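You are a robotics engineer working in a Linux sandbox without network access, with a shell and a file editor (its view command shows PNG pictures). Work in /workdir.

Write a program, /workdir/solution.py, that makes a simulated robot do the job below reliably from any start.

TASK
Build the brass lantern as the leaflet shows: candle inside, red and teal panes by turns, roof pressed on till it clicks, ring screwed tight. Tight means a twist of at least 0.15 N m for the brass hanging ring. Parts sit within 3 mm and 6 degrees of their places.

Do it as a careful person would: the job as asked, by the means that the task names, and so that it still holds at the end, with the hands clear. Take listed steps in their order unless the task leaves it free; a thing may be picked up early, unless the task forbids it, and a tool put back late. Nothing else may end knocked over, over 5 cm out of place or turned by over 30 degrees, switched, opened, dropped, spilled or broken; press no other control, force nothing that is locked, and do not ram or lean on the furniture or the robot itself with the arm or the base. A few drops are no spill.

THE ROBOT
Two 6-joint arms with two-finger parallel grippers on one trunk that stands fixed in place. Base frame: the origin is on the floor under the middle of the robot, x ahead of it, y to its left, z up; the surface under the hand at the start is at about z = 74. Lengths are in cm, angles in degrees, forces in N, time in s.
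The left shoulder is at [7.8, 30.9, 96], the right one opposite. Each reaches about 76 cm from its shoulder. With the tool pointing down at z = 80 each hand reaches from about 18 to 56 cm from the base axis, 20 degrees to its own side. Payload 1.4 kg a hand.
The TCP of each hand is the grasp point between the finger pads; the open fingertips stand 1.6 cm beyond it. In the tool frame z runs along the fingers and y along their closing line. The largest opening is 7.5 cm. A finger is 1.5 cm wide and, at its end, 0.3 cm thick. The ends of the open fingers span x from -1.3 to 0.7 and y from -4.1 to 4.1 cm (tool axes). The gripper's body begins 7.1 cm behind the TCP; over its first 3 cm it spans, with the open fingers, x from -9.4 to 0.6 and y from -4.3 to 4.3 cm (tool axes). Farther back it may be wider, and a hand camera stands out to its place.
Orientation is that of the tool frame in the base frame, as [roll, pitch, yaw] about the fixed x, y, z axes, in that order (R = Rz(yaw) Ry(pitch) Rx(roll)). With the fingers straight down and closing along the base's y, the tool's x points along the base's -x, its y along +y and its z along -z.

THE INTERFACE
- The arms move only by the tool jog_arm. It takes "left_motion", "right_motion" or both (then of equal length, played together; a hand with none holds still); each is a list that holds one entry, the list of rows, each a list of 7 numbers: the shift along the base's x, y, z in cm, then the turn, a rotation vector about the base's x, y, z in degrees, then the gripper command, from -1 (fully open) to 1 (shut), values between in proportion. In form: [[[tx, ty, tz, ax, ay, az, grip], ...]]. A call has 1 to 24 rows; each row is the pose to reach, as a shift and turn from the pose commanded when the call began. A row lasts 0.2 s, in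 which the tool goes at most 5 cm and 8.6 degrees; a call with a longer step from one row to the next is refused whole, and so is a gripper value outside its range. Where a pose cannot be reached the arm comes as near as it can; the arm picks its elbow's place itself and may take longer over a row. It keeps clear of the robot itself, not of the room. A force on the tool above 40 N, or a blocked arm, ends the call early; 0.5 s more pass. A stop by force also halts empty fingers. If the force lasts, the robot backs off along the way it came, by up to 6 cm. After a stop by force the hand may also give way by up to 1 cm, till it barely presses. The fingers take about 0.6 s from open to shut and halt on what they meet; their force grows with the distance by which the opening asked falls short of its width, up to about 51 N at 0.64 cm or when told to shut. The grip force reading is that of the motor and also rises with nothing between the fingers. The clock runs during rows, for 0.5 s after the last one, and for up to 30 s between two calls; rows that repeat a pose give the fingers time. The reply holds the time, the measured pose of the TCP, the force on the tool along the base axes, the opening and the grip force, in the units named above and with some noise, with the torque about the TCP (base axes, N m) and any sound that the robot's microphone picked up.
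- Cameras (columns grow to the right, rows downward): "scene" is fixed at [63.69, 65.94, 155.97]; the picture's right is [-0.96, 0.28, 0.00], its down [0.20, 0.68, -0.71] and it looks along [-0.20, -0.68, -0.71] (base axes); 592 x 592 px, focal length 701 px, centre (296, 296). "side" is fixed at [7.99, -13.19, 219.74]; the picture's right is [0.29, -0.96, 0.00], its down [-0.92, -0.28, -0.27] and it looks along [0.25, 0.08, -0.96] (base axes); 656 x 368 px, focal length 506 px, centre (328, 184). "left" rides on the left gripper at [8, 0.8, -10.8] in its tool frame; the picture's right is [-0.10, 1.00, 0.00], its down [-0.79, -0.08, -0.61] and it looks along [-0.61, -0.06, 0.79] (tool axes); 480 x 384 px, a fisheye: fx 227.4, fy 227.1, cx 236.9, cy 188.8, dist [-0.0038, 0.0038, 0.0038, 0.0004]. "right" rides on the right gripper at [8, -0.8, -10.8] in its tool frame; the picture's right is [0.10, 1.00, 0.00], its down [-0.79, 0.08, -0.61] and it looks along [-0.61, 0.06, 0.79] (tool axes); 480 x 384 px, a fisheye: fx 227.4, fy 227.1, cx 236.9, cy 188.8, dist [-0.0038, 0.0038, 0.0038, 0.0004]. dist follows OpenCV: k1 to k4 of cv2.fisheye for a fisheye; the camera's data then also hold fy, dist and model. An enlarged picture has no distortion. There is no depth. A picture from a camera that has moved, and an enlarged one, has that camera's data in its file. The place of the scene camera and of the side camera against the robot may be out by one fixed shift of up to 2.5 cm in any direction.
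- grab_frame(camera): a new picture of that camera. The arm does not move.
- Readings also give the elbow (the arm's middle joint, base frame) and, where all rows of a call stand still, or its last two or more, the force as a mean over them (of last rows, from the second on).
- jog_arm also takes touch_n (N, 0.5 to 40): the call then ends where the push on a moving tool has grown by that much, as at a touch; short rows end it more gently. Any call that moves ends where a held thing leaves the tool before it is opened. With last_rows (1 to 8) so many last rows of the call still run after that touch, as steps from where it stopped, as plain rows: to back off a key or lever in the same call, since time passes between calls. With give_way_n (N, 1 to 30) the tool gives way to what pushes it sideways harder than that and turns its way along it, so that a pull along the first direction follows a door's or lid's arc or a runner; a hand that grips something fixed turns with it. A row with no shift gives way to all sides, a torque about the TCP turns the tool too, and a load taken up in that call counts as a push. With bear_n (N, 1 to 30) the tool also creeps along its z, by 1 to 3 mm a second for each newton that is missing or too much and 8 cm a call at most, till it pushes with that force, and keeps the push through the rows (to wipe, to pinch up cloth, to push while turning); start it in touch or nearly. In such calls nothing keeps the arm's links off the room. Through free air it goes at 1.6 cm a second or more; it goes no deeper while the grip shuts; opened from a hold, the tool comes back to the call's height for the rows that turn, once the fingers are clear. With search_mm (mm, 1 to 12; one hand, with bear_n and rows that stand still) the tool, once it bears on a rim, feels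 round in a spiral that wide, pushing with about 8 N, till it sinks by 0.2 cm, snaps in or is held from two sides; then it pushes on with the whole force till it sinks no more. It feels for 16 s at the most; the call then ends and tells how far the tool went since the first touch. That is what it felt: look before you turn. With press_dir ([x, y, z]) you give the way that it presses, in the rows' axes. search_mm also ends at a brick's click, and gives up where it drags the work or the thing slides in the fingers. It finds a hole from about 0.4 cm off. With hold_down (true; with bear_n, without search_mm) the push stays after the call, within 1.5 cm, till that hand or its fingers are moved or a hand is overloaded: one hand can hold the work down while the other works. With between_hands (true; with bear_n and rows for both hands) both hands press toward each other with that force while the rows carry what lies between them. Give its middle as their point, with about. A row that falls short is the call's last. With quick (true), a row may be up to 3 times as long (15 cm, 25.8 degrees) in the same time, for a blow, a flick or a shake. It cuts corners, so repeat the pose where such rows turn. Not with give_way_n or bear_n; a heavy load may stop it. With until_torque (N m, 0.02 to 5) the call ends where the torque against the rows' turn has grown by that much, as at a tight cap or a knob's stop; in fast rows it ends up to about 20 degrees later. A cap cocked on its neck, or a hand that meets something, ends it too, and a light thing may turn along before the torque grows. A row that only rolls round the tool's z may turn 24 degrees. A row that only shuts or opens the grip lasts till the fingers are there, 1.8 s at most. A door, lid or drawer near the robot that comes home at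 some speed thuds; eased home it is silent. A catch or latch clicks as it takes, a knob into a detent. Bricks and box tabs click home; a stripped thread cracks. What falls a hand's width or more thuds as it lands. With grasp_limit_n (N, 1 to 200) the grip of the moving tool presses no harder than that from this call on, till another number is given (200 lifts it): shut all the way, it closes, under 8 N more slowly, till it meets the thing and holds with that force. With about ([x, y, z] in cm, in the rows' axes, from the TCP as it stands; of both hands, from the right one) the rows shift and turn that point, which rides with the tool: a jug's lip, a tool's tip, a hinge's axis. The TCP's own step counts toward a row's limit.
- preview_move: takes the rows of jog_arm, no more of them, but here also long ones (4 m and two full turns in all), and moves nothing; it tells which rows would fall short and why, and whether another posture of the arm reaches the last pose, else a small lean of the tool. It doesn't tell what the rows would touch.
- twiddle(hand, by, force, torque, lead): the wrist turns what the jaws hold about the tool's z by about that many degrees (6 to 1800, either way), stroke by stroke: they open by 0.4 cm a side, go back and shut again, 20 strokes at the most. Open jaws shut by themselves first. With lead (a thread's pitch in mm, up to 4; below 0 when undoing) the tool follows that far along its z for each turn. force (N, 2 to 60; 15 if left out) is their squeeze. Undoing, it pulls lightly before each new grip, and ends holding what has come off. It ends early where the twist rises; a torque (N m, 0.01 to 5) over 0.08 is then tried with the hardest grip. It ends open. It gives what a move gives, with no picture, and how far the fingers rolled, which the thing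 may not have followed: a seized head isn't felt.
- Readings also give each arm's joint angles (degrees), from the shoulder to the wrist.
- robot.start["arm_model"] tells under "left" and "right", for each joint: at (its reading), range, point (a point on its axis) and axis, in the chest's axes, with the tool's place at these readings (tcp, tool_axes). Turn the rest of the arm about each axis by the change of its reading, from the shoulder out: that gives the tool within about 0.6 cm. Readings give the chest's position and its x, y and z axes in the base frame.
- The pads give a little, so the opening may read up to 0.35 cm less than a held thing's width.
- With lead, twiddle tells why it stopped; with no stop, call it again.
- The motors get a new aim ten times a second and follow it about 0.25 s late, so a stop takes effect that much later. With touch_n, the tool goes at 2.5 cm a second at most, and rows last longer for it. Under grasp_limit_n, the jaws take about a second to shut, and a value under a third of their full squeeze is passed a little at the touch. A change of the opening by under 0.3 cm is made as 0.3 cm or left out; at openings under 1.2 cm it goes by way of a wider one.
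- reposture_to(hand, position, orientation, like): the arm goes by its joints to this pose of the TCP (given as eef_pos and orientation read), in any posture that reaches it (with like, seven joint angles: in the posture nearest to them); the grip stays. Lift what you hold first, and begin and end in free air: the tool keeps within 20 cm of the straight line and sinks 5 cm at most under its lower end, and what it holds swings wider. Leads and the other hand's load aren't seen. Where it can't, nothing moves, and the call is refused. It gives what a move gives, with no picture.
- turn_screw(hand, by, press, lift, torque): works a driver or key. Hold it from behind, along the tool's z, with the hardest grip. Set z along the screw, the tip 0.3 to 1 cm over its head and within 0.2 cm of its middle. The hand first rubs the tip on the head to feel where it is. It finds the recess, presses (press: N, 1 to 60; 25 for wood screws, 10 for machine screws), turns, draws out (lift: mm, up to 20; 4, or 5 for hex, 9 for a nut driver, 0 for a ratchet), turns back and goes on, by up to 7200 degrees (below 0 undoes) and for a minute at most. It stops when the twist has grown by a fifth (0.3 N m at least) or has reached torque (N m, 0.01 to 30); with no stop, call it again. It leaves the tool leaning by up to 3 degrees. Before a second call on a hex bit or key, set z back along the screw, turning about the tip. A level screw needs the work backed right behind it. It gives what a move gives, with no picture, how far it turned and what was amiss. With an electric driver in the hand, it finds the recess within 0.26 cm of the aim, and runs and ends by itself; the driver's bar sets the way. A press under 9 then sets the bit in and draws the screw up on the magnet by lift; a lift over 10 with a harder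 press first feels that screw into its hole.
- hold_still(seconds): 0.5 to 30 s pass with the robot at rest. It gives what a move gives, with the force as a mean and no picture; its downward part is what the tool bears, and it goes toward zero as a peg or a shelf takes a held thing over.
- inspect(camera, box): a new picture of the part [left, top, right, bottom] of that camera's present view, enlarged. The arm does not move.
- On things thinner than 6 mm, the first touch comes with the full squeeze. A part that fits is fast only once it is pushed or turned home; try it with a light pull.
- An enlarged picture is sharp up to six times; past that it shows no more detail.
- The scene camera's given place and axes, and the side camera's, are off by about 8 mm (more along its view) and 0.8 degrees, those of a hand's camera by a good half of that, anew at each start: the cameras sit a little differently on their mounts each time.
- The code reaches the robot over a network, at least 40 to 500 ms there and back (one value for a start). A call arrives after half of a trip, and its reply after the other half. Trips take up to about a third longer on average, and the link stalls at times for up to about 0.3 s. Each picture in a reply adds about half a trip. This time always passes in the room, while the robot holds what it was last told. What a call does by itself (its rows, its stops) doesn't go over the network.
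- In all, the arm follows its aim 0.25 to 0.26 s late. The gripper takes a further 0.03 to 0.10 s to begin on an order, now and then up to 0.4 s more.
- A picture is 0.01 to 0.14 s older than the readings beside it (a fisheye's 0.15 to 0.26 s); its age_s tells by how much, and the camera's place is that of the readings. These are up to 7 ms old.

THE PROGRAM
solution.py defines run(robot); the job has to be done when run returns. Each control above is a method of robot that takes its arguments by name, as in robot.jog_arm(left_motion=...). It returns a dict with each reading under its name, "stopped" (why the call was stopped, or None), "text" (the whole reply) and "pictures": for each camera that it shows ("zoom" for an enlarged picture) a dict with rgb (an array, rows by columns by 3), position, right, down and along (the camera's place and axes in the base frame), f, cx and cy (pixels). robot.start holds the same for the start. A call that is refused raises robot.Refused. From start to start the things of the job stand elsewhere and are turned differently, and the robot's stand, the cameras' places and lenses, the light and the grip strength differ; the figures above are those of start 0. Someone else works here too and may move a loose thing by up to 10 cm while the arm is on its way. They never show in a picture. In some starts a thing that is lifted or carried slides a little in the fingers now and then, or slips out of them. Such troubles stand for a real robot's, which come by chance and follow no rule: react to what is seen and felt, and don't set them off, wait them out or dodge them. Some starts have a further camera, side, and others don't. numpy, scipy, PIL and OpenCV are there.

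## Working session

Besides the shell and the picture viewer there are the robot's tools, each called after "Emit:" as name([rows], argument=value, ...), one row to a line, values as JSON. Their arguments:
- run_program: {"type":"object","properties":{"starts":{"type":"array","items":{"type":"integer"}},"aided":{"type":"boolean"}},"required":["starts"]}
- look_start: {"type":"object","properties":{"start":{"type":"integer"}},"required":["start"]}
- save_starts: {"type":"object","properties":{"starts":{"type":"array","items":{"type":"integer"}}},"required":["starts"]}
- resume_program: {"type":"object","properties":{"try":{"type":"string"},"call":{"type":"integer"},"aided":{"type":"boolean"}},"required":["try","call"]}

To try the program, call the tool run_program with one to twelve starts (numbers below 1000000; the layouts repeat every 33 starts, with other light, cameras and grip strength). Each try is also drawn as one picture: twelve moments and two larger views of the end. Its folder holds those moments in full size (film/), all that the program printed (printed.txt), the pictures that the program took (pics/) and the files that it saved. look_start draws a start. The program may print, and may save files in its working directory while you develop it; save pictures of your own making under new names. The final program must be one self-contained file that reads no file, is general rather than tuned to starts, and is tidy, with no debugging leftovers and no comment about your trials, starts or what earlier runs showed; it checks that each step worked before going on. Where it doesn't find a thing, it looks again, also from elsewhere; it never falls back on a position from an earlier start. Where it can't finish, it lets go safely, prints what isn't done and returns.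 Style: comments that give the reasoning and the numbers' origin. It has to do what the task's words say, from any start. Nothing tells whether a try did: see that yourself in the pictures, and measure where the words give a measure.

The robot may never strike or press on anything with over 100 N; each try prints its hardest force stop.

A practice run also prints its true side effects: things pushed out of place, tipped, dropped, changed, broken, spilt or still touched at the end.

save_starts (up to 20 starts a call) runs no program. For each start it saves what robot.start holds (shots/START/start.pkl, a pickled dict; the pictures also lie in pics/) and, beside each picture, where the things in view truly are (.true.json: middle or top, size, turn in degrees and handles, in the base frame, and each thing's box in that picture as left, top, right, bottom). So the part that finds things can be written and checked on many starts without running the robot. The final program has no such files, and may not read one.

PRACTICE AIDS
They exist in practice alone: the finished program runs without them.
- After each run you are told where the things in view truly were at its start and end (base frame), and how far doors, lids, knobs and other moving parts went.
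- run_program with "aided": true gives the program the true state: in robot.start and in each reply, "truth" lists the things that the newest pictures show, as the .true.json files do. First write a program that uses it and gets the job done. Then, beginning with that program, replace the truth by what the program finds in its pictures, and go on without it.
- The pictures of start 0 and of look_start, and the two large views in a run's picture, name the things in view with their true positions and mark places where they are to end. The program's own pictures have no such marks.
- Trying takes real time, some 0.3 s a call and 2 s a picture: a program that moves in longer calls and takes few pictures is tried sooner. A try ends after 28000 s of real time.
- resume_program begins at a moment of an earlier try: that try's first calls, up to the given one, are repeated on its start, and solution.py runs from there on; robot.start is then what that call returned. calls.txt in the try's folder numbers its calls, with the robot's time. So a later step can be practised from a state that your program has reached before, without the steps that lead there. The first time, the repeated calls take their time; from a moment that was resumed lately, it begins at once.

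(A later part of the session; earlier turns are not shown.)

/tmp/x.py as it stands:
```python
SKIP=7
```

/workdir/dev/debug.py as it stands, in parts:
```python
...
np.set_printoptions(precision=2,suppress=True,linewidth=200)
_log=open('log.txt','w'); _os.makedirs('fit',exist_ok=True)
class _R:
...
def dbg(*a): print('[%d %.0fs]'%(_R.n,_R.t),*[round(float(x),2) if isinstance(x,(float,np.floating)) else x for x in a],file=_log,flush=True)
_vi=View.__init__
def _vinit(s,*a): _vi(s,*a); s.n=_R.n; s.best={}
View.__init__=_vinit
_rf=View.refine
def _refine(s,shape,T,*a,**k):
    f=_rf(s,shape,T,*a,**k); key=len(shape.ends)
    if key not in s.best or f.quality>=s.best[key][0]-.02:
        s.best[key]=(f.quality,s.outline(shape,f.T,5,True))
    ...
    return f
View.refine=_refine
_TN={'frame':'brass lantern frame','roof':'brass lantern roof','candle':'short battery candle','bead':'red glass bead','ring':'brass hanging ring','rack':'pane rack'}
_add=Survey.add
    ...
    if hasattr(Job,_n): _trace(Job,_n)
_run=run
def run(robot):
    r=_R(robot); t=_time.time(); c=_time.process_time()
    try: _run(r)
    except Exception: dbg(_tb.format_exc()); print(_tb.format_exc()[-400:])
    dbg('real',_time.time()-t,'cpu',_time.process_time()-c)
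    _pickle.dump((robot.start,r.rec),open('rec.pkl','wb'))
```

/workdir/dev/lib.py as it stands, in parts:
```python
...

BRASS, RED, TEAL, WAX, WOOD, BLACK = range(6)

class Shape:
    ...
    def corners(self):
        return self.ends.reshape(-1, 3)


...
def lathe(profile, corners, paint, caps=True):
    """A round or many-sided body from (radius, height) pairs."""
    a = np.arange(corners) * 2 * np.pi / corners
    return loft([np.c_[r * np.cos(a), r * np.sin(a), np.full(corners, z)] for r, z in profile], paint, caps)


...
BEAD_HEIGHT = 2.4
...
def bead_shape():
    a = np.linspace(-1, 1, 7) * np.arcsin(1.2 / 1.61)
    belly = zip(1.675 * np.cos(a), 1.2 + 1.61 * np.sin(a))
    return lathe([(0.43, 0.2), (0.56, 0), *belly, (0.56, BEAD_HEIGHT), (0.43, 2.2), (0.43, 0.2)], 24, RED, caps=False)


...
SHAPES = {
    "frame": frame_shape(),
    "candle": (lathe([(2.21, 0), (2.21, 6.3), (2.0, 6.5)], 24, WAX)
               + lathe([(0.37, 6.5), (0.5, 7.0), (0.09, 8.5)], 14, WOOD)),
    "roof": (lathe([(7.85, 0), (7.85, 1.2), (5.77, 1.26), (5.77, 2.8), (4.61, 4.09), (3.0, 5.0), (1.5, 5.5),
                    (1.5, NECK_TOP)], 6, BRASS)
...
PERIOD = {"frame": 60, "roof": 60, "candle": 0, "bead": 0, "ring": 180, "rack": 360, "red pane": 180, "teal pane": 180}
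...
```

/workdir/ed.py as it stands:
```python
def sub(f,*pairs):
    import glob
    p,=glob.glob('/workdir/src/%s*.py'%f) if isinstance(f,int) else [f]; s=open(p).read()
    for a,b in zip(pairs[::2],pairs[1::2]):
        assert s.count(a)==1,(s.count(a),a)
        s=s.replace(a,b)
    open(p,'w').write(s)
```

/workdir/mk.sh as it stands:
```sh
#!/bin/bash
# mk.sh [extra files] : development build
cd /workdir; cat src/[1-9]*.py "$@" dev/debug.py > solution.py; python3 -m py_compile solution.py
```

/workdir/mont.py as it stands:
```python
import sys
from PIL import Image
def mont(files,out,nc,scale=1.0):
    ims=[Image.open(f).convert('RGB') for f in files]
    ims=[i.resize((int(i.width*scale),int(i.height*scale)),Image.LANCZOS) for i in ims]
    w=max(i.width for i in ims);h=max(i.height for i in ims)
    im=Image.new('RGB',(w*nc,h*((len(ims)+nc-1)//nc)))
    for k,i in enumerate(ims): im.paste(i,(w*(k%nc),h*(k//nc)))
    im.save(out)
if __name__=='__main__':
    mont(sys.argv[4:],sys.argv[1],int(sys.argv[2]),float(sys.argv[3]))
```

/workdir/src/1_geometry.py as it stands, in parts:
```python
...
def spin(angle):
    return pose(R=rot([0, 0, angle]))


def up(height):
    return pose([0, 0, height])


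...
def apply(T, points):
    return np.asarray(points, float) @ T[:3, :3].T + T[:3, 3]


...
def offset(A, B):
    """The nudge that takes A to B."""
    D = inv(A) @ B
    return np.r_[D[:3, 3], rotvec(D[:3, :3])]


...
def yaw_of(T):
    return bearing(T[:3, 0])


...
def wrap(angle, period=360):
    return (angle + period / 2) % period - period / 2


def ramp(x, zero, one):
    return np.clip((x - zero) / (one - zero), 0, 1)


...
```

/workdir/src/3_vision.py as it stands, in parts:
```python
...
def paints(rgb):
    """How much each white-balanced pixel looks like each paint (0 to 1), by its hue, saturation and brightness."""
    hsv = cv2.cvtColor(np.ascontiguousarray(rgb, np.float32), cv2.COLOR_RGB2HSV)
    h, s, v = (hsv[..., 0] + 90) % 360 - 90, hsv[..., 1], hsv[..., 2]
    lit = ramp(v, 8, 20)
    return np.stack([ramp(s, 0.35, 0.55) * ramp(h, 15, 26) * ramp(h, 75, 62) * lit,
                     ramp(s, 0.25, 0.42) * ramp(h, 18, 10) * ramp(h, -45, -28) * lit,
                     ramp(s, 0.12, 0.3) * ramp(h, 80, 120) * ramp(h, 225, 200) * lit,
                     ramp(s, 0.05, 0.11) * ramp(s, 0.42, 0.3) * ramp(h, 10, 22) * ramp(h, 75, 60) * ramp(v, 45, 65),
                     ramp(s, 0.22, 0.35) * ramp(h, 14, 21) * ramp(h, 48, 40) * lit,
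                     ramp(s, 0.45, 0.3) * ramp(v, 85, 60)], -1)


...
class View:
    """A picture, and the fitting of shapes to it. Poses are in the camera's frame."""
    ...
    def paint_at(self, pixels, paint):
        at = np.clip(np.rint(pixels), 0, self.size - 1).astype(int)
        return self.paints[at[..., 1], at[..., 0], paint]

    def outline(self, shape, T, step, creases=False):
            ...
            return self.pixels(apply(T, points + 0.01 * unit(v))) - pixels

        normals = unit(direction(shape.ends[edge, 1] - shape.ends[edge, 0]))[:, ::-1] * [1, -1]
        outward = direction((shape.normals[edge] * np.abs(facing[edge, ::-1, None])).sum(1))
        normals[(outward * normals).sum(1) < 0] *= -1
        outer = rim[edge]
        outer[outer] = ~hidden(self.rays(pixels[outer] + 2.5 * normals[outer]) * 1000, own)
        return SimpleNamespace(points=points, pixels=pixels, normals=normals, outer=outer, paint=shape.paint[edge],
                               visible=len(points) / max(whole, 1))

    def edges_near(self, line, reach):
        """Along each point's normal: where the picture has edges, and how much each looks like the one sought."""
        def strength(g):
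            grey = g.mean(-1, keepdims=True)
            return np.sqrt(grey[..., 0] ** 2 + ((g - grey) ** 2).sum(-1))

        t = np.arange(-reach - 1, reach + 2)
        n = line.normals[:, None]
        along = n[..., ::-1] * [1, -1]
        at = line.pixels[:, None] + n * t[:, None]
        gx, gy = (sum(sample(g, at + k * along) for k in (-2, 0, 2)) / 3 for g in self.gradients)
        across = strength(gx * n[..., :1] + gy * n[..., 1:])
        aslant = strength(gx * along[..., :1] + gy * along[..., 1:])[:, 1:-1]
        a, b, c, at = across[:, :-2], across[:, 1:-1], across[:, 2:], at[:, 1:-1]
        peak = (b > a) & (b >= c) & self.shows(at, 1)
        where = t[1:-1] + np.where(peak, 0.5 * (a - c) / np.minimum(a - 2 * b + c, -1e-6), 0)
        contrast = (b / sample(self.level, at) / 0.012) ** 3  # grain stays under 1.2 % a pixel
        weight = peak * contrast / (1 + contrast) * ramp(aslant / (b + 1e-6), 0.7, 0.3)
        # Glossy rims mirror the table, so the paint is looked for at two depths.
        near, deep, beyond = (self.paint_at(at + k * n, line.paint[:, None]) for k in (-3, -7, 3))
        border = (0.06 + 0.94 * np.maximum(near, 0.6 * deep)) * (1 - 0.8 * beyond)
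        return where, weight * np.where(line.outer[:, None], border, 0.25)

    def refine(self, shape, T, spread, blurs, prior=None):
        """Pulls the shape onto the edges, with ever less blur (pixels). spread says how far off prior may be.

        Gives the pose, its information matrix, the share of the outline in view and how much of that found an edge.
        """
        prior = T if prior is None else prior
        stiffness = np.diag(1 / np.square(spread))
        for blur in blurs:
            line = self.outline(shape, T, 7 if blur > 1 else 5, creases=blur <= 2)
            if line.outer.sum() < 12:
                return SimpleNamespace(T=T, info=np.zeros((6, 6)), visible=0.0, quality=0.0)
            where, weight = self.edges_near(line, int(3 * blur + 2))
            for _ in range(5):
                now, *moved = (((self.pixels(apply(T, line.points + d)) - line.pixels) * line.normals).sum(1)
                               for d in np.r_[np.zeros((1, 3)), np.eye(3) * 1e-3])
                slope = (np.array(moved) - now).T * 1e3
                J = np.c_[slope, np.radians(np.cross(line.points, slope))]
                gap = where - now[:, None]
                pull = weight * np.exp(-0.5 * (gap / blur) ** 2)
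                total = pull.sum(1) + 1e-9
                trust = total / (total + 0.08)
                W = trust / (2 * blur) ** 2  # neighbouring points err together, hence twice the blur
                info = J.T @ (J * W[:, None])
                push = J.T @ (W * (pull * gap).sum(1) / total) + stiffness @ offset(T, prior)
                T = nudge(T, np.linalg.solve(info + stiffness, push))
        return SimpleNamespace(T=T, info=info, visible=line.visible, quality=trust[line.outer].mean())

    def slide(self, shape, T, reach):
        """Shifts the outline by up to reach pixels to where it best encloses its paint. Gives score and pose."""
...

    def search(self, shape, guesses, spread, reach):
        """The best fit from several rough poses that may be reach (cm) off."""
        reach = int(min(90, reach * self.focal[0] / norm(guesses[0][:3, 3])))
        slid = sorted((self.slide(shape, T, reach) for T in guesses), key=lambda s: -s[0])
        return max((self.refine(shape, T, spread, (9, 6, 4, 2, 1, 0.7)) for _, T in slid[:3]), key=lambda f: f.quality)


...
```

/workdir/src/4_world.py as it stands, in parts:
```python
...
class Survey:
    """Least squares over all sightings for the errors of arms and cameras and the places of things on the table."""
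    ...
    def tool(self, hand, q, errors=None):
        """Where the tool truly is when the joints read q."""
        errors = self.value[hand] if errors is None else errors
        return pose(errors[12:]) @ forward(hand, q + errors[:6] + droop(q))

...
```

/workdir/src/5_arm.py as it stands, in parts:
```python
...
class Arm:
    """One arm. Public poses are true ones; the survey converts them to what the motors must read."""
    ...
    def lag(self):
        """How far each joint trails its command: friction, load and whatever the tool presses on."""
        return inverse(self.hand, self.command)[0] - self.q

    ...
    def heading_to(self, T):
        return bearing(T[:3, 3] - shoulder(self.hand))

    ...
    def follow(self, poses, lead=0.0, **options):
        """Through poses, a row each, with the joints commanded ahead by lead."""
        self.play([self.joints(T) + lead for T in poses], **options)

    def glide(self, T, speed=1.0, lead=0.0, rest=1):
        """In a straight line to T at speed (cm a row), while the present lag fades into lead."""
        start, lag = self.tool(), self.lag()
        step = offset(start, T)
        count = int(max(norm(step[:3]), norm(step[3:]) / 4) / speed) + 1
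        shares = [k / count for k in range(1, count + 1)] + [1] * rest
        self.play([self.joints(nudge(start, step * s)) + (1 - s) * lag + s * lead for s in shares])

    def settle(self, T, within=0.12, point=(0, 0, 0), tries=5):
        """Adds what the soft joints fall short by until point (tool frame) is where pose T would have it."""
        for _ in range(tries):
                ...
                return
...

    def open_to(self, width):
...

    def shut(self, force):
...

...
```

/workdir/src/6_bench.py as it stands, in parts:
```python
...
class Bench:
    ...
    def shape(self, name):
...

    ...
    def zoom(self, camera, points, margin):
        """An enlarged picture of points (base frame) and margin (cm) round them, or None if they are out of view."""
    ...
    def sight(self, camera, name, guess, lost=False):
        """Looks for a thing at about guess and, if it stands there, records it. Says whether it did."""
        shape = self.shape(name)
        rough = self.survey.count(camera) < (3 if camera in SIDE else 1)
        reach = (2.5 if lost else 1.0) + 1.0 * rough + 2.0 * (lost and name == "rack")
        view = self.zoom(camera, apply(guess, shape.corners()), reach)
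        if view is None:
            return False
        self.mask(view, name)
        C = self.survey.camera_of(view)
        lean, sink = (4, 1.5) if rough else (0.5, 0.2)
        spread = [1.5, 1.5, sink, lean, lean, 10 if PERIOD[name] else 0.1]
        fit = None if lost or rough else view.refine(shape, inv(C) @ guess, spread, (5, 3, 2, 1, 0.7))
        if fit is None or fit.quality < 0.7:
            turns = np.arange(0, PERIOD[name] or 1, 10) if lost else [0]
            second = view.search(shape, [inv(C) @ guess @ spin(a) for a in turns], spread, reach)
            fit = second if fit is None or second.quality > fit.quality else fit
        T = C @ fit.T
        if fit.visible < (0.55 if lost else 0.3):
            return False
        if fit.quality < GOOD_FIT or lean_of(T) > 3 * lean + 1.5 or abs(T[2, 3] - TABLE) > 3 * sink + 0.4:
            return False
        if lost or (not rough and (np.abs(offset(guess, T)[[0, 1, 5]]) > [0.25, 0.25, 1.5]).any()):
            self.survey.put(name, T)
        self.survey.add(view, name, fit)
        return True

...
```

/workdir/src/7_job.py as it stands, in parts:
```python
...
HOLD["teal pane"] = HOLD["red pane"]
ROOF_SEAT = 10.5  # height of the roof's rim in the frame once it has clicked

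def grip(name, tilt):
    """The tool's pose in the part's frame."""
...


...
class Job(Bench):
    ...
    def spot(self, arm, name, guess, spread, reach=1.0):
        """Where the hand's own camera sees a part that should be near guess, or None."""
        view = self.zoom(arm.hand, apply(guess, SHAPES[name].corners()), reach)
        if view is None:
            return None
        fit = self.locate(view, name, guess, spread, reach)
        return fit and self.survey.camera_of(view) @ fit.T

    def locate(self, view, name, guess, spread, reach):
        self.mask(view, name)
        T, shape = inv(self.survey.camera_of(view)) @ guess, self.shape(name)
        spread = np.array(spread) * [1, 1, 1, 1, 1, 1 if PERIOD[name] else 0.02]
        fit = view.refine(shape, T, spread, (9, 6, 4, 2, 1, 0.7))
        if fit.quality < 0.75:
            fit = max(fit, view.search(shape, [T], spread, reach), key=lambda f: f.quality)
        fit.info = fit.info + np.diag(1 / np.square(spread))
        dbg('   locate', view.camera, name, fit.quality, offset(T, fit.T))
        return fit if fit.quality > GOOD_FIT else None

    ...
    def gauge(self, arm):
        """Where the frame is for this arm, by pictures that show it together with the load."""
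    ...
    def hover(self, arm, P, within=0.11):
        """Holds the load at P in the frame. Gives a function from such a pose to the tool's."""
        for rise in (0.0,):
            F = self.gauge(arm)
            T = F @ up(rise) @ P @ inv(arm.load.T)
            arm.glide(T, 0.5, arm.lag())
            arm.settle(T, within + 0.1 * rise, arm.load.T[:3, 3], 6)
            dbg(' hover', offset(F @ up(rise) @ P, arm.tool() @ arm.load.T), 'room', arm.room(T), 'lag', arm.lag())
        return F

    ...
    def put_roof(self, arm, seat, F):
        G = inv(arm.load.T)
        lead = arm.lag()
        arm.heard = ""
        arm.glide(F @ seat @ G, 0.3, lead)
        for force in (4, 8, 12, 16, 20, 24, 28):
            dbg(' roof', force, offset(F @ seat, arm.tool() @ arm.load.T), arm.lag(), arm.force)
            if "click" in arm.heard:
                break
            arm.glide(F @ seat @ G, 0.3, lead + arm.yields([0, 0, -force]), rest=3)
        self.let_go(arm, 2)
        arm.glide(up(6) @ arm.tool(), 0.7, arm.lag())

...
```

View /tmp/m.png

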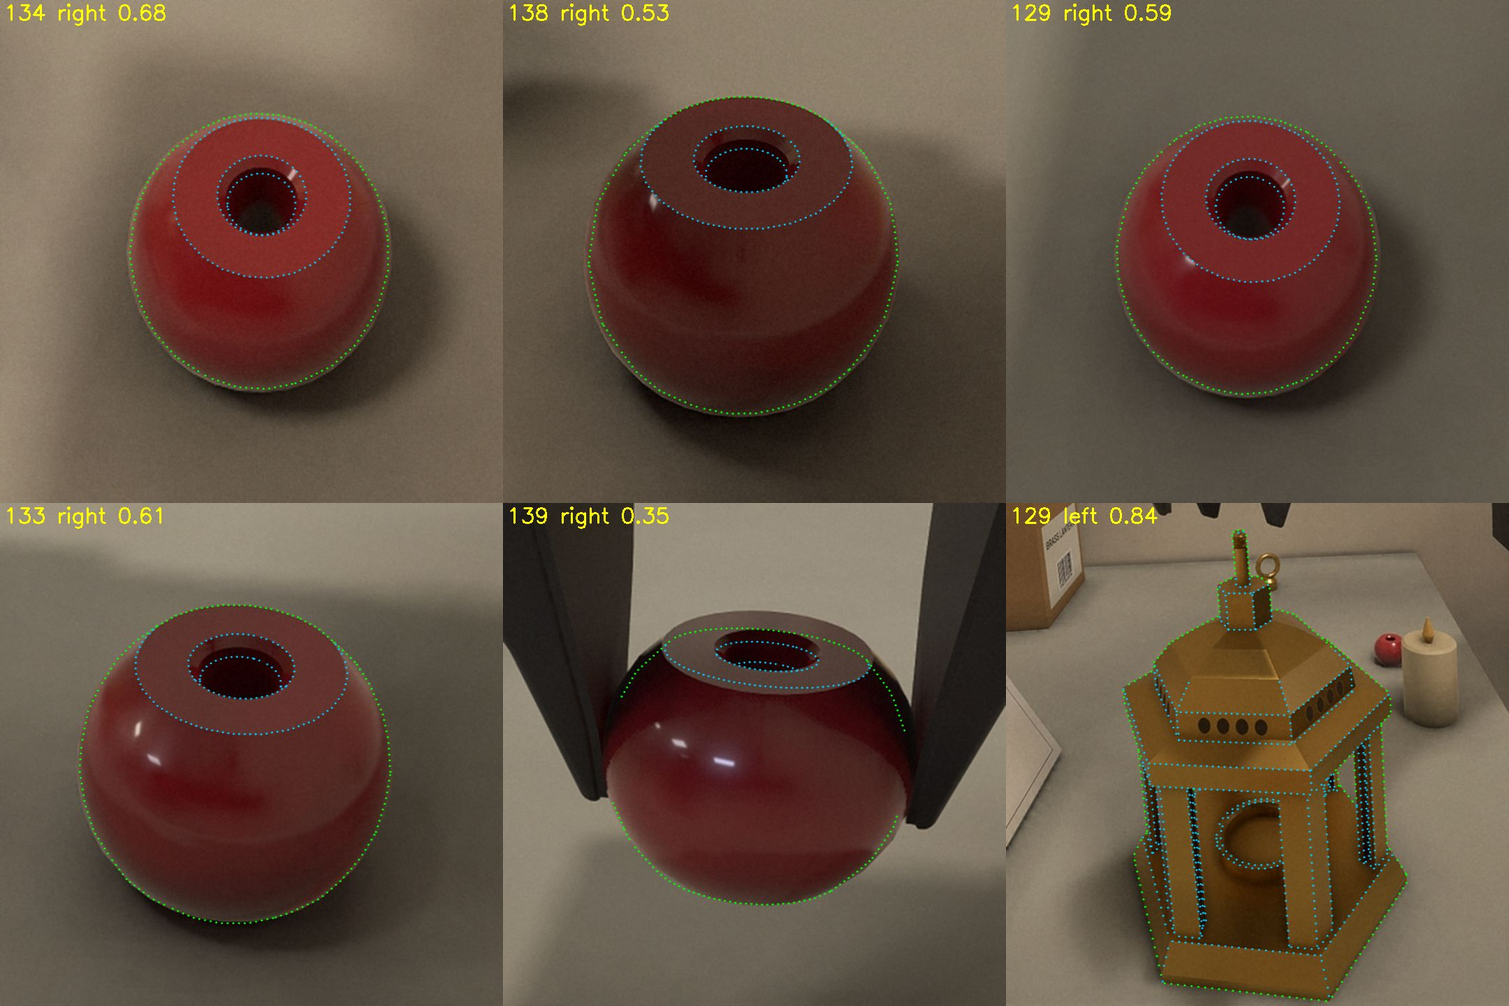

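```bash
cd /workdir && df -h . | tail -1; nproc; python3 mont.py /tmp/m.png 3 0.7 runs/010_start8/fit/0{099,105,108,109}.jpg runs/010_start9/fit/0103.jpg runs/010_start2/fit/0103.jpg
```

```text
/dev/vda        252G  2.1G   80G   3% /
2
```

View /tmp/m.png

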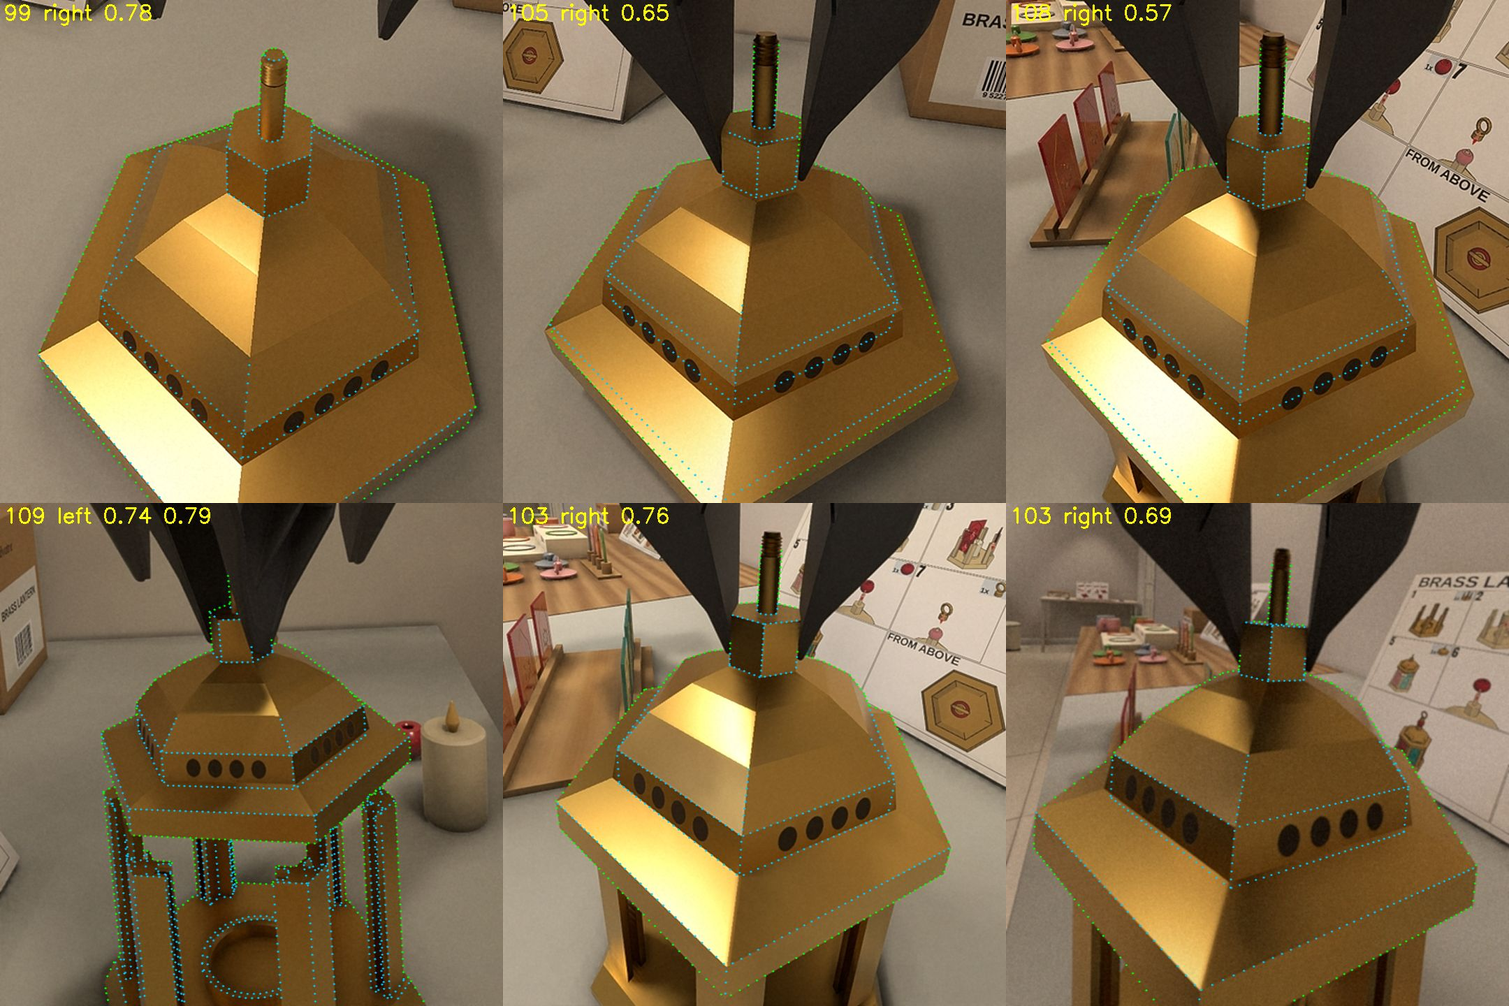

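```bash
cd /workdir && python3 - <<'E'
from ed import sub
sub(2,"BRASS, RED, TEAL, WAX, WOOD, BLACK = range(6)","BRASS, RED, TEAL, WAX, WOOD, BLACK, GLOSSY_RED = range(7)",
"""    return lathe([(0.43, 0.2), (0.56, 0), *belly, (0.56, BEAD_HEIGHT), (0.43, 2.2), (0.43, 0.2)], 24, RED, caps=False)""",
"""    bore = [(0.56, BEAD_HEIGHT), (0.44, 2.28), (0.44, 0.12), (0.56, 0)]
    return lathe([*bore[2:], *belly, *bore[:3]], 24, GLOSSY_RED, caps=False)""")
sub(3,"""    return np.stack([ramp(s, 0.35, 0.55) * ramp(h, 15, 26) * ramp(h, 75, 62) * lit,""",
"""    glare = 0.2 * ramp(v, 190, 230)  # pales the brass
    return np.stack([ramp(s + glare, 0.35, 0.55) * ramp(h, 15, 26) * ramp(h - 100 * glare, 75, 62) * lit,""",
"""ramp(v, 85, 60)], -1)""","""ramp(v, 85, 60),
                     ramp(s, 0.1, 0.24) * ramp(h, 20, 10) * ramp(h, -45, -28) * lit], -1)""",
"""                               visible=len(points) / max(whole, 1))""","""                               visible=len(points) / max(whole, 1), scale=self.focal[0] / norm(seen, axis=1).mean())""",
"""        # Glossy rims mirror the table, so the paint is looked for at two depths.
        near, deep, beyond = (self.paint_at(at + k * n, line.paint[:, None]) for k in (-3, -7, 3))
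        border = (0.06 + 0.94 * np.maximum(near, 0.6 * deep)) * (1 - 0.8 * beyond)""",
"""        # Glossy rims mirror the table, so the paint is also looked for up to 3 mm farther in.
        beyond, near, *deep = (self.paint_at(at + k * n, line.paint[:, None]) for k in (3, -3, -7, -0.3 * line.scale))
        border = (0.06 + 0.94 * np.maximum(near, 0.6 * np.maximum(*deep))) * (1 - 0.8 * beyond)""",
"visible=0.0, quality=0.0)","visible=0.0, quality=0.0, score=0.0)",
"quality=trust[line.outer].mean())","quality=trust[line.outer].mean(),\n                               score=(trust.mean() + trust[line.outer].mean()) / 2)",
'''    def search(self, shape, guesses, spread, reach):
        """The best fit from several rough poses that may be reach (cm) off."""
        reach = int(min(90, reach * self.focal[0] / norm(guesses[0][:3, 3])))
        slid = sorted((self.slide(shape, T, reach) for T in guesses), key=lambda s: -s[0])
        return max((self.refine(shape, T, spread, (9, 6, 4, 2, 1, 0.7)) for _, T in slid[:3]), key=lambda f: f.quality)
''','''    def fit(self, shape, guesses, spread, reach):
        """The best fit from rough poses that may be reach (cm) off. Much blur catches more, but can lead astray."""
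        blurs = (14, 9, 6, 4, 2, 1.4, 1, 0.7)
        reach = int(min(90, reach * self.focal[0] / norm(guesses[0][:3, 3])))
        slid = sorted((self.slide(shape, T, reach) for T in guesses), key=lambda s: -s[0])
        fits = [self.refine(shape, T, spread, blurs[1:]) for _, T in slid[:3]]
        if len(guesses) == 1:
            fits += [self.refine(shape, guesses[0], spread, blurs[first:]) for first in (0, 4)]
        return max(fits, key=lambda fit: fit.score)
''')
sub(6,'''        fit = None if lost or rough else view.refine(shape, inv(C) @ guess, spread, (5, 3, 2, 1, 0.7))
        if fit is None or fit.quality < 0.7:
            turns = np.arange(0, PERIOD[name] or 1, 10) if lost else [0]
            second = view.search(shape, [inv(C) @ guess @ spin(a) for a in turns], spread, reach)
            fit = second if fit is None or second.quality > fit.quality else fit
''','''        turns = np.arange(0, PERIOD[name] or 1, 10) if lost else [0]
        fit = view.fit(shape, [inv(C) @ guess @ spin(a) for a in turns], spread, reach)
''')
sub(7,'''        fit = view.refine(shape, T, spread, (9, 6, 4, 2, 1, 0.7))
        if fit.quality < 0.75:
            fit = max(fit, view.search(shape, [T], spread, reach), key=lambda f: f.quality)
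''','''        fit = view.fit(shape, [T], spread, reach)
''',"ROOF_SEAT = 10.5 ","ROOF_SEAT = 10.57 ",
"view = self.zoom(arm.hand, apply(guess, SHAPES[name].corners()), reach)","view = self.zoom(arm.hand, apply(guess, SHAPES[name].corners()), reach + 0.5)",
'''(4, 8, 12, 16, 20, 24, 28):''','''(12, 20, 24, 28, 32):''','"click" in','"snap" in',
'''        self.gauge(arm)

    def assemble''','''        P = F @ seat
        def state(text):
            self.zoom("left", apply(P, SHAPES["ring"].corners()), 2)
            dbg(text, offset(P, arm.tool() @ inv(G)), arm.lag(), arm.force, arm.torque, arm.opening, [(t['centre'], t['yaw'], t['tilt']) for t in _R.last if 'ring' in t['name'] or 'roof' in t['name']])
        state('on')
        dbg([t for t in _R.last if 'ring' in t['name']])
        a0 = wrap(yaw_of(P) - arm.heading_to(P))
        z = offset(P, arm.tool() @ inv(G))[2]
        P = P @ spin(-a0)
        def stroke(a, b, z):
            arm.follow([P @ up(z - 0.5) @ spin(x) @ G for x in [*np.linspace(a, b, int(abs(b - a) / 5) + 2), b]], lead)
        stroke(a0, 45, z); state('back')
        stroke(45, -45, z); state('turned')
        arm.load = None
        for k in range(22):
            z = offset(P, arm.tool() @ inv(G))[2]
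            arm.glide(arm.tool(), lead=lead)
            arm.open_to(5.5)
            G = grip("ring", 40)
            arm.follow([P @ up(z) @ spin(x) @ G for x in [*np.linspace(-45, 45, 13), 45]], lead)
            arm.settle(P @ up(z) @ spin(45) @ G, 0.15)
            arm.shut(40)
            stroke(45, -45, z); state('stroke %d' % k)
        arm.open_to(5.5)
        arm.glide(up(5) @ arm.tool())

    def assemble''')
sub('dev/debug.py',"View.refine=_refine\n","""_fit=View.fit
def _vfit(s,shape,guesses,spread,reach):
    f=_fit(s,shape,guesses,spread,reach); _draw(s,shape,f)
    _pickle.dump((s.args,s.blockers.astype('f4'),vars(shape),guesses,spread,reach,vars(f)),open('dump/%04d_%d.pkl'%(s.n,len(shape.ends)),'wb'))
    return f
View.fit=_vfit
""","""_rf=View.refine
def _refine(s,shape,T,*a,**k):
    f=_rf(s,shape,T,*a,**k); key=len(shape.ends)
    if key not in s.best or f.quality>=s.best[key][0]-.02:""","""def _draw(s,shape,f):
    key=len(shape.ends)
    if True:""","s.best={}","s.best={}; s.args=a","_os.makedirs('fit',exist_ok=True)","_os.makedirs('fit',exist_ok=True); _os.makedirs('dump',exist_ok=True)",
"print(_tb.format_exc()[-400:])","print(_tb.format_exc()[-120:])")
E
./mk.sh /tmp/x.py
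```

```text
(no output)
```

Emit:
run_program(starts=[8,9], aided=true)

```text
start 8: the program ran to its end; ended at 109 s after 98 calls; force stops 0; side effects: none; picture: runs/011_start8/film.png
truly, at the start (base frame, cm): brass lantern frame middle [44.2, 5.0, 79.6], turned 110.0 degrees; short battery candle middle [30.9, -11.1, 78.3], turned 29.0 degrees; red glass pane middle [43.8, 44.4, 79.4], turned -115.0 degrees; teal glass pane middle [52.9, 40.2, 79.4], turned -115.0 degrees; red glass pane middle [40.5, 37.1, 79.4], turned -115.0 degrees; teal glass pane middle [49.6, 33.0, 79.4], turned -115.0 degrees; red glass pane middle [37.1, 29.9, 79.4], turned -115.0 degrees; teal glass pane middle [46.2, 25.7, 79.4], turned -115.0 degrees; red glass bead middle [32.9, -20.4, 75.2], turned -17.0 degrees; brass lantern roof middle [49.1, -23.8, 79.3], turned 133.0 degrees; brass hanging ring middle [46.3, -41.5, 76.6], turned 27.0 degrees; pane rack middle [45.0, 35.0, 75.1], turned -115.0 degrees
truly, at the end (base frame, cm): brass lantern frame middle [44.1, 5.4, 79.6], turned 115.0 degrees; short battery candle middle [30.9, -11.1, 78.3], turned 29.0 degrees; red glass pane middle [43.8, 44.4, 79.4], turned -115.0 degrees; teal glass pane middle [52.9, 40.2, 79.4], turned -115.0 degrees; red glass pane middle [40.5, 37.1, 79.4], turned -115.0 degrees; teal glass pane middle [49.6, 33.0, 79.4], turned -115.0 degrees; red glass pane middle [37.1, 29.9, 79.4], turned -115.0 degrees; teal glass pane middle [46.2, 25.7, 79.4], turned -115.0 degrees; red glass bead middle [32.9, -20.4, 75.2], turned -17.0 degrees; brass lantern roof middle [52.8, -29.1, 79.3], turned 134.0 degrees; brass hanging ring middle [46.3, -41.5, 76.6], turned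 27.0 degrees; pane rack middle [45.0, 35.0, 75.1], turned -115.0 degrees; lantern leaflet middle [70.3, 15.2, 87.3], turned -88.0 degrees; lantern carton middle [82.0, -38.5, 84.0], turned -85.0 degrees
ile "solution.py", line 1180, in pick
    raise Trouble("the %s has gone" % name)
<run_path>.Trouble: the roof has gone

start 9: the program ran to its end; ended at 220 s after 174 calls; force stops 0; side effects: fanous ring is still touched; picture: runs/011_start9/film.png
truly, at the start (base frame, cm): brass lantern frame middle [41.2, -3.1, 79.6], turned 13.0 degrees; short battery candle middle [47.9, -34.9, 78.3], turned 93.0 degrees; red glass pane middle [35.8, 33.7, 79.4], turned -108.0 degrees; teal glass pane middle [45.3, 30.5, 79.4], turned -108.0 degrees; red glass pane middle [33.3, 26.1, 79.4], turned -108.0 degrees; teal glass pane middle [42.8, 22.9, 79.4], turned -108.0 degrees; red glass pane middle [30.8, 18.5, 79.4], turned -108.0 degrees; teal glass pane middle [40.3, 15.3, 79.4], turned -108.0 degrees; red glass bead middle [35.1, -24.1, 75.2], turned -117.0 degrees; brass lantern roof middle [62.3, -24.7, 79.3], turned 25.0 degrees; brass hanging ring middle [40.6, -38.1, 76.6], turned 160.0 degrees; pane rack middle [38.0, 24.5, 75.1], turned -108.0 degrees; lantern leaflet middle [73.5, 8.6, 87.3], turned -85.0 degrees
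truly, at the end (base frame, cm): brass lantern frame middle [51.2, 1.8, 79.7], turned 60.0 degrees; short battery candle middle [47.9, -34.9, 78.3], turned 93.0 degrees; red glass pane middle [35.8, 33.7, 79.4], turned -108.0 degrees; teal glass pane middle [45.3, 30.5, 79.4], turned -108.0 degrees; red glass pane middle [33.3, 26.1, 79.4], turned -108.0 degrees; teal glass pane middle [42.8, 22.9, 79.4], turned -108.0 degrees; red glass pane middle [30.8, 18.5, 79.4], turned -108.0 degrees; teal glass pane middle [40.3, 15.3, 79.4], turned -108.0 degrees; red glass bead middle [51.2, 1.9, 93.3], turned -24.0 degrees; brass lantern roof middle [51.2, 1.9, 89.9], turned 120.0 degrees; brass hanging ring middle [51.2, 1.9, 97.5], turned -33.0 degrees; lantern leaflet middle [73.5, 8.6, 87.3], turned -85.0 degrees; pane rack middle [38.0, 24.5, 75.1], turned -108.0 degrees
    raise Stopped(reply["stopped"] or "the %s arm fell short" % self.hand)
<run_path>.Stopped: the right arm fell short
```

```bash
cd /workdir; du -sh runs/011_start8; for s in 8 9; do sed -n '/===== bead/,$p' runs/011_start$s/log.txt | cut -c1-260 | grep -v "^ " | tr -s ' '; done
```

```text
52M	runs/011_start8
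[118 140s] ===== bead
[118 140s] grip right 30.0 -0.0
[123 147s] seen right bead q 0.74 miss 6.26 [ 35.49 -24.2 -3. ] [ 0.39 -0.1 0. ]
[127 150s] locate right bead 0.78 [ 0.01 0.19 -0.06 -0.24 0.58 0.43]
[130 156s] shut 3.28 [-0.01 -0.11 -0.06 -0.13 0.09 -0.19]
[132 159s] locate right bead 0.73 [ 0.1 -0.1 -0.07 -0.25 -0.4 -0. ]
[135 164s] locate right bead 0.67 [-0.01 -0.02 0.07 -0.02 -0.02 -0.18]
[136 164s] locate left bead 0.82 [-0.01 0.14 -0.31 0.4 -0.08 0.04]
[136 164s] locate left frame 0.81 [-0.13 0.27 -0.3 0.27 0.15 -0.02]
[136 164s] gauge left [-0.03 -0.03 -0.02 0.09 -0.08 0.05] [0.03 0.17 0.07 0.54 0.53 0.45]
[137 164s] locate right bead 0.75 [-0. -0. 0.01 -0.02 -0.03 -0. ]
[137 164s] locate right frame 0.88 [-0.01 0.08 0.04 0.31 0.07 0.09]
[137 164s] gauge right [ 0.01 0.05 -0.03 -0.33 0.07 -0.09] [0.04 0.03 0.04 0.34 0.3 0.16]
[138 167s] hover [ 0.06 0.07 0. -0.14 0.16 -0.14] room 7.36 lag [-0.1 -0.31 0.51 -0.61 -0.04 -0.3 ]
[139 168s] bead [-0.03 -0.05 2.03 -0.26 0.23 -0.09] [-0.14 -0.52 0.53 -0.71 -0.26 -0.33] [-0.1 0.7 0.2]
[140 171s] bead [-0.04 -0.03 0.47 -0.19 -0.06 0.01] [-0.18 -0.18 0.51 -0.73 -0.25 -0.26] [0.9 0.2 0.5]
[144 174s] seen left frame q 0.84 miss 3.11 [ 41.51 -2.88 -13. ] [ 0.31 0.22 -0. ]
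[144 174s] ===== ring
[144 174s] grip right 30.0 -6.04
[147 180s] seen right ring q 0.83 miss 2.95 [ 40.97 -38.27 160.39] [ 0.37 -0.17 0.39]
[151 183s] locate right ring 0.82 [-0.06 -0.14 -0.1 0.36 0.06 0.31]
[154 189s] shut 0.58 [ 0.08 -0.05 -0.04 0.18 -0.05 0.1 ]
[156 191s] locate right ring 0.87 [-0.01 0.1 -0.01 0.35 0.25 0.34]
[160 200s] locate right ring 0.78 [-0.03 -0.04 -0.02 -0.15 -0.24 0.51]
[161 200s] locate left ring 0.81 [ 0.04 0.07 -0.23 -0.17 0.31 -0.15]
[161 200s] locate left frame 0.83 [-0.06 0.11 -0.28 0.55 0.14 -1.49]
[161 200s] gauge left [-0.07 0.08 0.05 -0.03 -0.25 1.34] [0.18 0.09 0.07 0.38 0.5 0.66]
[162 200s] locate right ring 0.81 [-0.02 0. -0.01 0.13 0. -0.29]
[162 200s] locate right frame 0.73 [-0.14 0.11 0. 0.31 0.14 0.19]
[162 200s] gauge right [-0.04 0.09 -0.01 0.27 -0.3 -0.48] [0.06 0.03 0.05 0.29 0.48 0.46]
[168 208s] hover [-0.02 0.04 0.1 0.1 0.21 -0.11] room 4.61 lag [ 0.24 -0.07 -0.45 0.08 0.11 0.15]
[169 209s] ring [ 0.01 -0.09 0.89 -0.09 -0.07 -0.03] [ 0.17 -0.09 0.27 -0.69 0.09 0.05] [ 2.1 -1. -0.4]
[170 211s] ring [-0.01 -0.04 0.48 -0. -0.08 0.02] [ 0.17 -0.15 0.33 -0.67 0.04 0.13] [ 0. 0.3 -0.6]
[171 212s] ring [-0.02 0.01 0.35 0.27 0.11 -0.12] [ 0.18 0.14 0.45 -0.7 -0.06 0.01] [ 1.1 -0.8 2.3]
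[172 212s] on [-0.02 0.01 0.35 0.27 0.11 -0.12] [ 0.18 0.14 0.45 -0.7 -0.06 0.01] [ 1.1 -0.8 2.3] [-0.12 0.14 0.02] 0.58 [([41.2, -3.1, 89.9], 47.0, 0), ([41.2, -3.1, 97.4], -104.0, 0)]
[172 212s] [{'name': 'brass hanging ring', 'centre': [41.2, -3.1, 97.4], 'size': [3.9, 2.1, 5.1], 'yaw': -104.0, 'tilt': 0, 'foot_top_z': [94.9, 100.0]}]
[174 220s] !! jog_arm ['right hand out of reach, approached as far as the arm can: row 8 (row 8: joint 4, 6 at its end (1 is at the shoulder); short by 0.3 cm and 8.0 degrees)']
[174 220s] Traceback (most recent call last):
<run_path>.Stopped: the right arm fell short

[174 220s] real 336.53 cpu 21.72
```

```bash
cd /workdir && python3 - <<'E'
from ed import sub
sub('dev/debug.py',"            _R.n+=1\n","            _snap(); _R.n+=1\n",
"_run=run\n","""_JOB=[]
_ji=Job.__init__
def _jinit(s,robot):
    _ji(s,robot); _JOB.append(s)
Job.__init__=_jinit
_os.makedirs('snap',exist_ok=True)
def _snap():
    if not _JOB: return
    j=_JOB[0]; cut=lambda o,*k:{a:b for a,b in vars(o).items() if a not in k}
    pics={c:{**p,'rgb':np.broadcast_to(np.uint8(0),p['rgb'].shape[:2]+(0,)).copy()} for c,p in j.pictures.items()}
    _pickle.dump(({**cut(j,'robot','survey','arms'),'pictures':pics},vars(j.survey),{h:cut(a,'robot','survey') for h,a in j.arms.items()}),open('snap/%d.pkl'%_R.n,'wb'))
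def restore(robot,blob):
    import base64,zlib
    J,S,A=_pickle.loads(zlib.decompress(base64.b64decode(blob)))
    j=Job.__new__(Job); vars(j).update(J); j.robot=robot; j.survey=Survey.__new__(Survey); vars(j.survey).update(S); j.arms={}
    for h in A:
        a=j.arms[h]=Arm.__new__(Arm); vars(a).update(A[h]); a.robot=robot; a.survey=j.survey
    _JOB.append(j); return j
_run=run
""")
sub(7,"a0 = wrap(yaw_of(P) - arm.heading_to(P))","a0 = wrap(yaw_of(P @ G) + 180 - arm.heading_to(P))",
'''            G = grip("ring", 40)
''','''            G = spin(yaw_of(G) + 180) @ grip("ring", 35)
''')
E
cat > rs.sh <<'E'
#!/bin/bash
# rs.sh TRY CALL script.py : build that resumes from a snapshot (script defines run using restore(robot,BLOB))
cd /workdir; python3 -c "
import base64,zlib;print('BLOB=%r'%base64.b64encode(zlib.compress(open('runs/$1/snap/$2.pkl','rb').read())))" > /tmp/blob.py; ./mk.sh /tmp/blob.py $3
E
chmod +x rs.sh; ./mk.sh /tmp/x.py
```

```text
(no output)
```

Emit:
run_program(starts=[8,9], aided=true)

```text
start 8: the program ran to its end; ended at 312 s after 229 calls; force stops 0; side effects: fanous ring is still touched; picture: runs/012_start8/film.png
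truly, at the start (base frame, cm): brass lantern frame middle [44.2, 5.0, 79.6], turned 110.0 degrees; short battery candle middle [30.9, -11.1, 78.3], turned 29.0 degrees; red glass pane middle [43.8, 44.4, 79.4], turned -115.0 degrees; teal glass pane middle [52.9, 40.2, 79.4], turned -115.0 degrees; red glass pane middle [40.5, 37.1, 79.4], turned -115.0 degrees; teal glass pane middle [49.6, 33.0, 79.4], turned -115.0 degrees; red glass pane middle [37.1, 29.9, 79.4], turned -115.0 degrees; teal glass pane middle [46.2, 25.7, 79.4], turned -115.0 degrees; red glass bead middle [32.9, -20.4, 75.2], turned -17.0 degrees; brass lantern roof middle [49.1, -23.8, 79.3], turned 133.0 degrees; brass hanging ring middle [46.3, -41.5, 76.6], turned 27.0 degrees; pane rack middle [45.0, 35.0, 75.1], turned -115.0 degrees
truly, at the end (base frame, cm): brass lantern frame middle [44.1, 5.3, 79.6], turned 114.0 degrees; short battery candle middle [30.9, -11.1, 78.3], turned 29.0 degrees; red glass pane middle [43.8, 44.4, 79.4], turned -115.0 degrees; teal glass pane middle [52.9, 40.2, 79.4], turned -115.0 degrees; red glass pane middle [40.5, 37.1, 79.4], turned -115.0 degrees; teal glass pane middle [49.6, 33.0, 79.4], turned -115.0 degrees; red glass pane middle [37.1, 29.9, 79.4], turned -115.0 degrees; teal glass pane middle [46.2, 25.7, 79.4], turned -115.0 degrees; red glass bead middle [44.1, 5.3, 93.3], turned -18.0 degrees; brass lantern roof middle [44.1, 5.3, 89.9], turned 174.0 degrees; brass hanging ring middle [44.1, 5.3, 97.3], turned -91.0 degrees; lantern leaflet middle [70.3, 15.2, 87.3], turned -88.0 degrees; pane rack middle [45.0, 35.0, 75.1], turned -115.0 degrees
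_path>.Stopped: stopped in row 1 (right hand): the held thing left the tool; the commanded pose is now the measured one

start 9: the program ran to its end; ended at 408 s after 274 calls; force stops 0; side effects: none; picture: runs/012_start9/film.png
truly, at the start (base frame, cm): brass lantern frame middle [41.2, -3.1, 79.6], turned 13.0 degrees; short battery candle middle [47.9, -34.9, 78.3], turned 93.0 degrees; red glass pane middle [35.8, 33.7, 79.4], turned -108.0 degrees; teal glass pane middle [45.3, 30.5, 79.4], turned -108.0 degrees; red glass pane middle [33.3, 26.1, 79.4], turned -108.0 degrees; teal glass pane middle [42.8, 22.9, 79.4], turned -108.0 degrees; red glass pane middle [30.8, 18.5, 79.4], turned -108.0 degrees; teal glass pane middle [40.3, 15.3, 79.4], turned -108.0 degrees; red glass bead middle [35.1, -24.1, 75.2], turned -117.0 degrees; brass lantern roof middle [62.3, -24.7, 79.3], turned 25.0 degrees; brass hanging ring middle [40.6, -38.1, 76.6], turned 160.0 degrees; pane rack middle [38.0, 24.5, 75.1], turned -108.0 degrees; lantern leaflet middle [73.5, 8.6, 87.3], turned -85.0 degrees
truly, at the end (base frame, cm): brass lantern frame middle [41.9, -3.0, 79.6], turned -64.0 degrees; short battery candle middle [47.9, -34.9, 78.3], turned 93.0 degrees; red glass pane middle [35.8, 33.7, 79.4], turned -108.0 degrees; teal glass pane middle [45.3, 30.5, 79.4], turned -108.0 degrees; red glass pane middle [33.3, 26.1, 79.4], turned -108.0 degrees; teal glass pane middle [42.8, 22.9, 79.4], turned -108.0 degrees; red glass pane middle [30.8, 18.5, 79.4], turned -108.0 degrees; teal glass pane middle [40.3, 15.3, 79.4], turned -108.0 degrees; red glass bead middle [42.0, -3.0, 93.3], turned -158.0 degrees; brass lantern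 roof middle [41.9, -3.0, 89.9], turned -5.0 degrees; brass hanging ring middle [41.9, -3.0, 97.1], turned -177.0 degrees; pane rack middle [38.0, 24.5, 75.1], turned -108.0 degrees; lantern leaflet middle [73.5, 8.6, 87.3], turned -85.0 degrees
_path>.Stopped: stopped in row 7 (right hand): the held thing left the tool; the commanded pose is now the measured one
```

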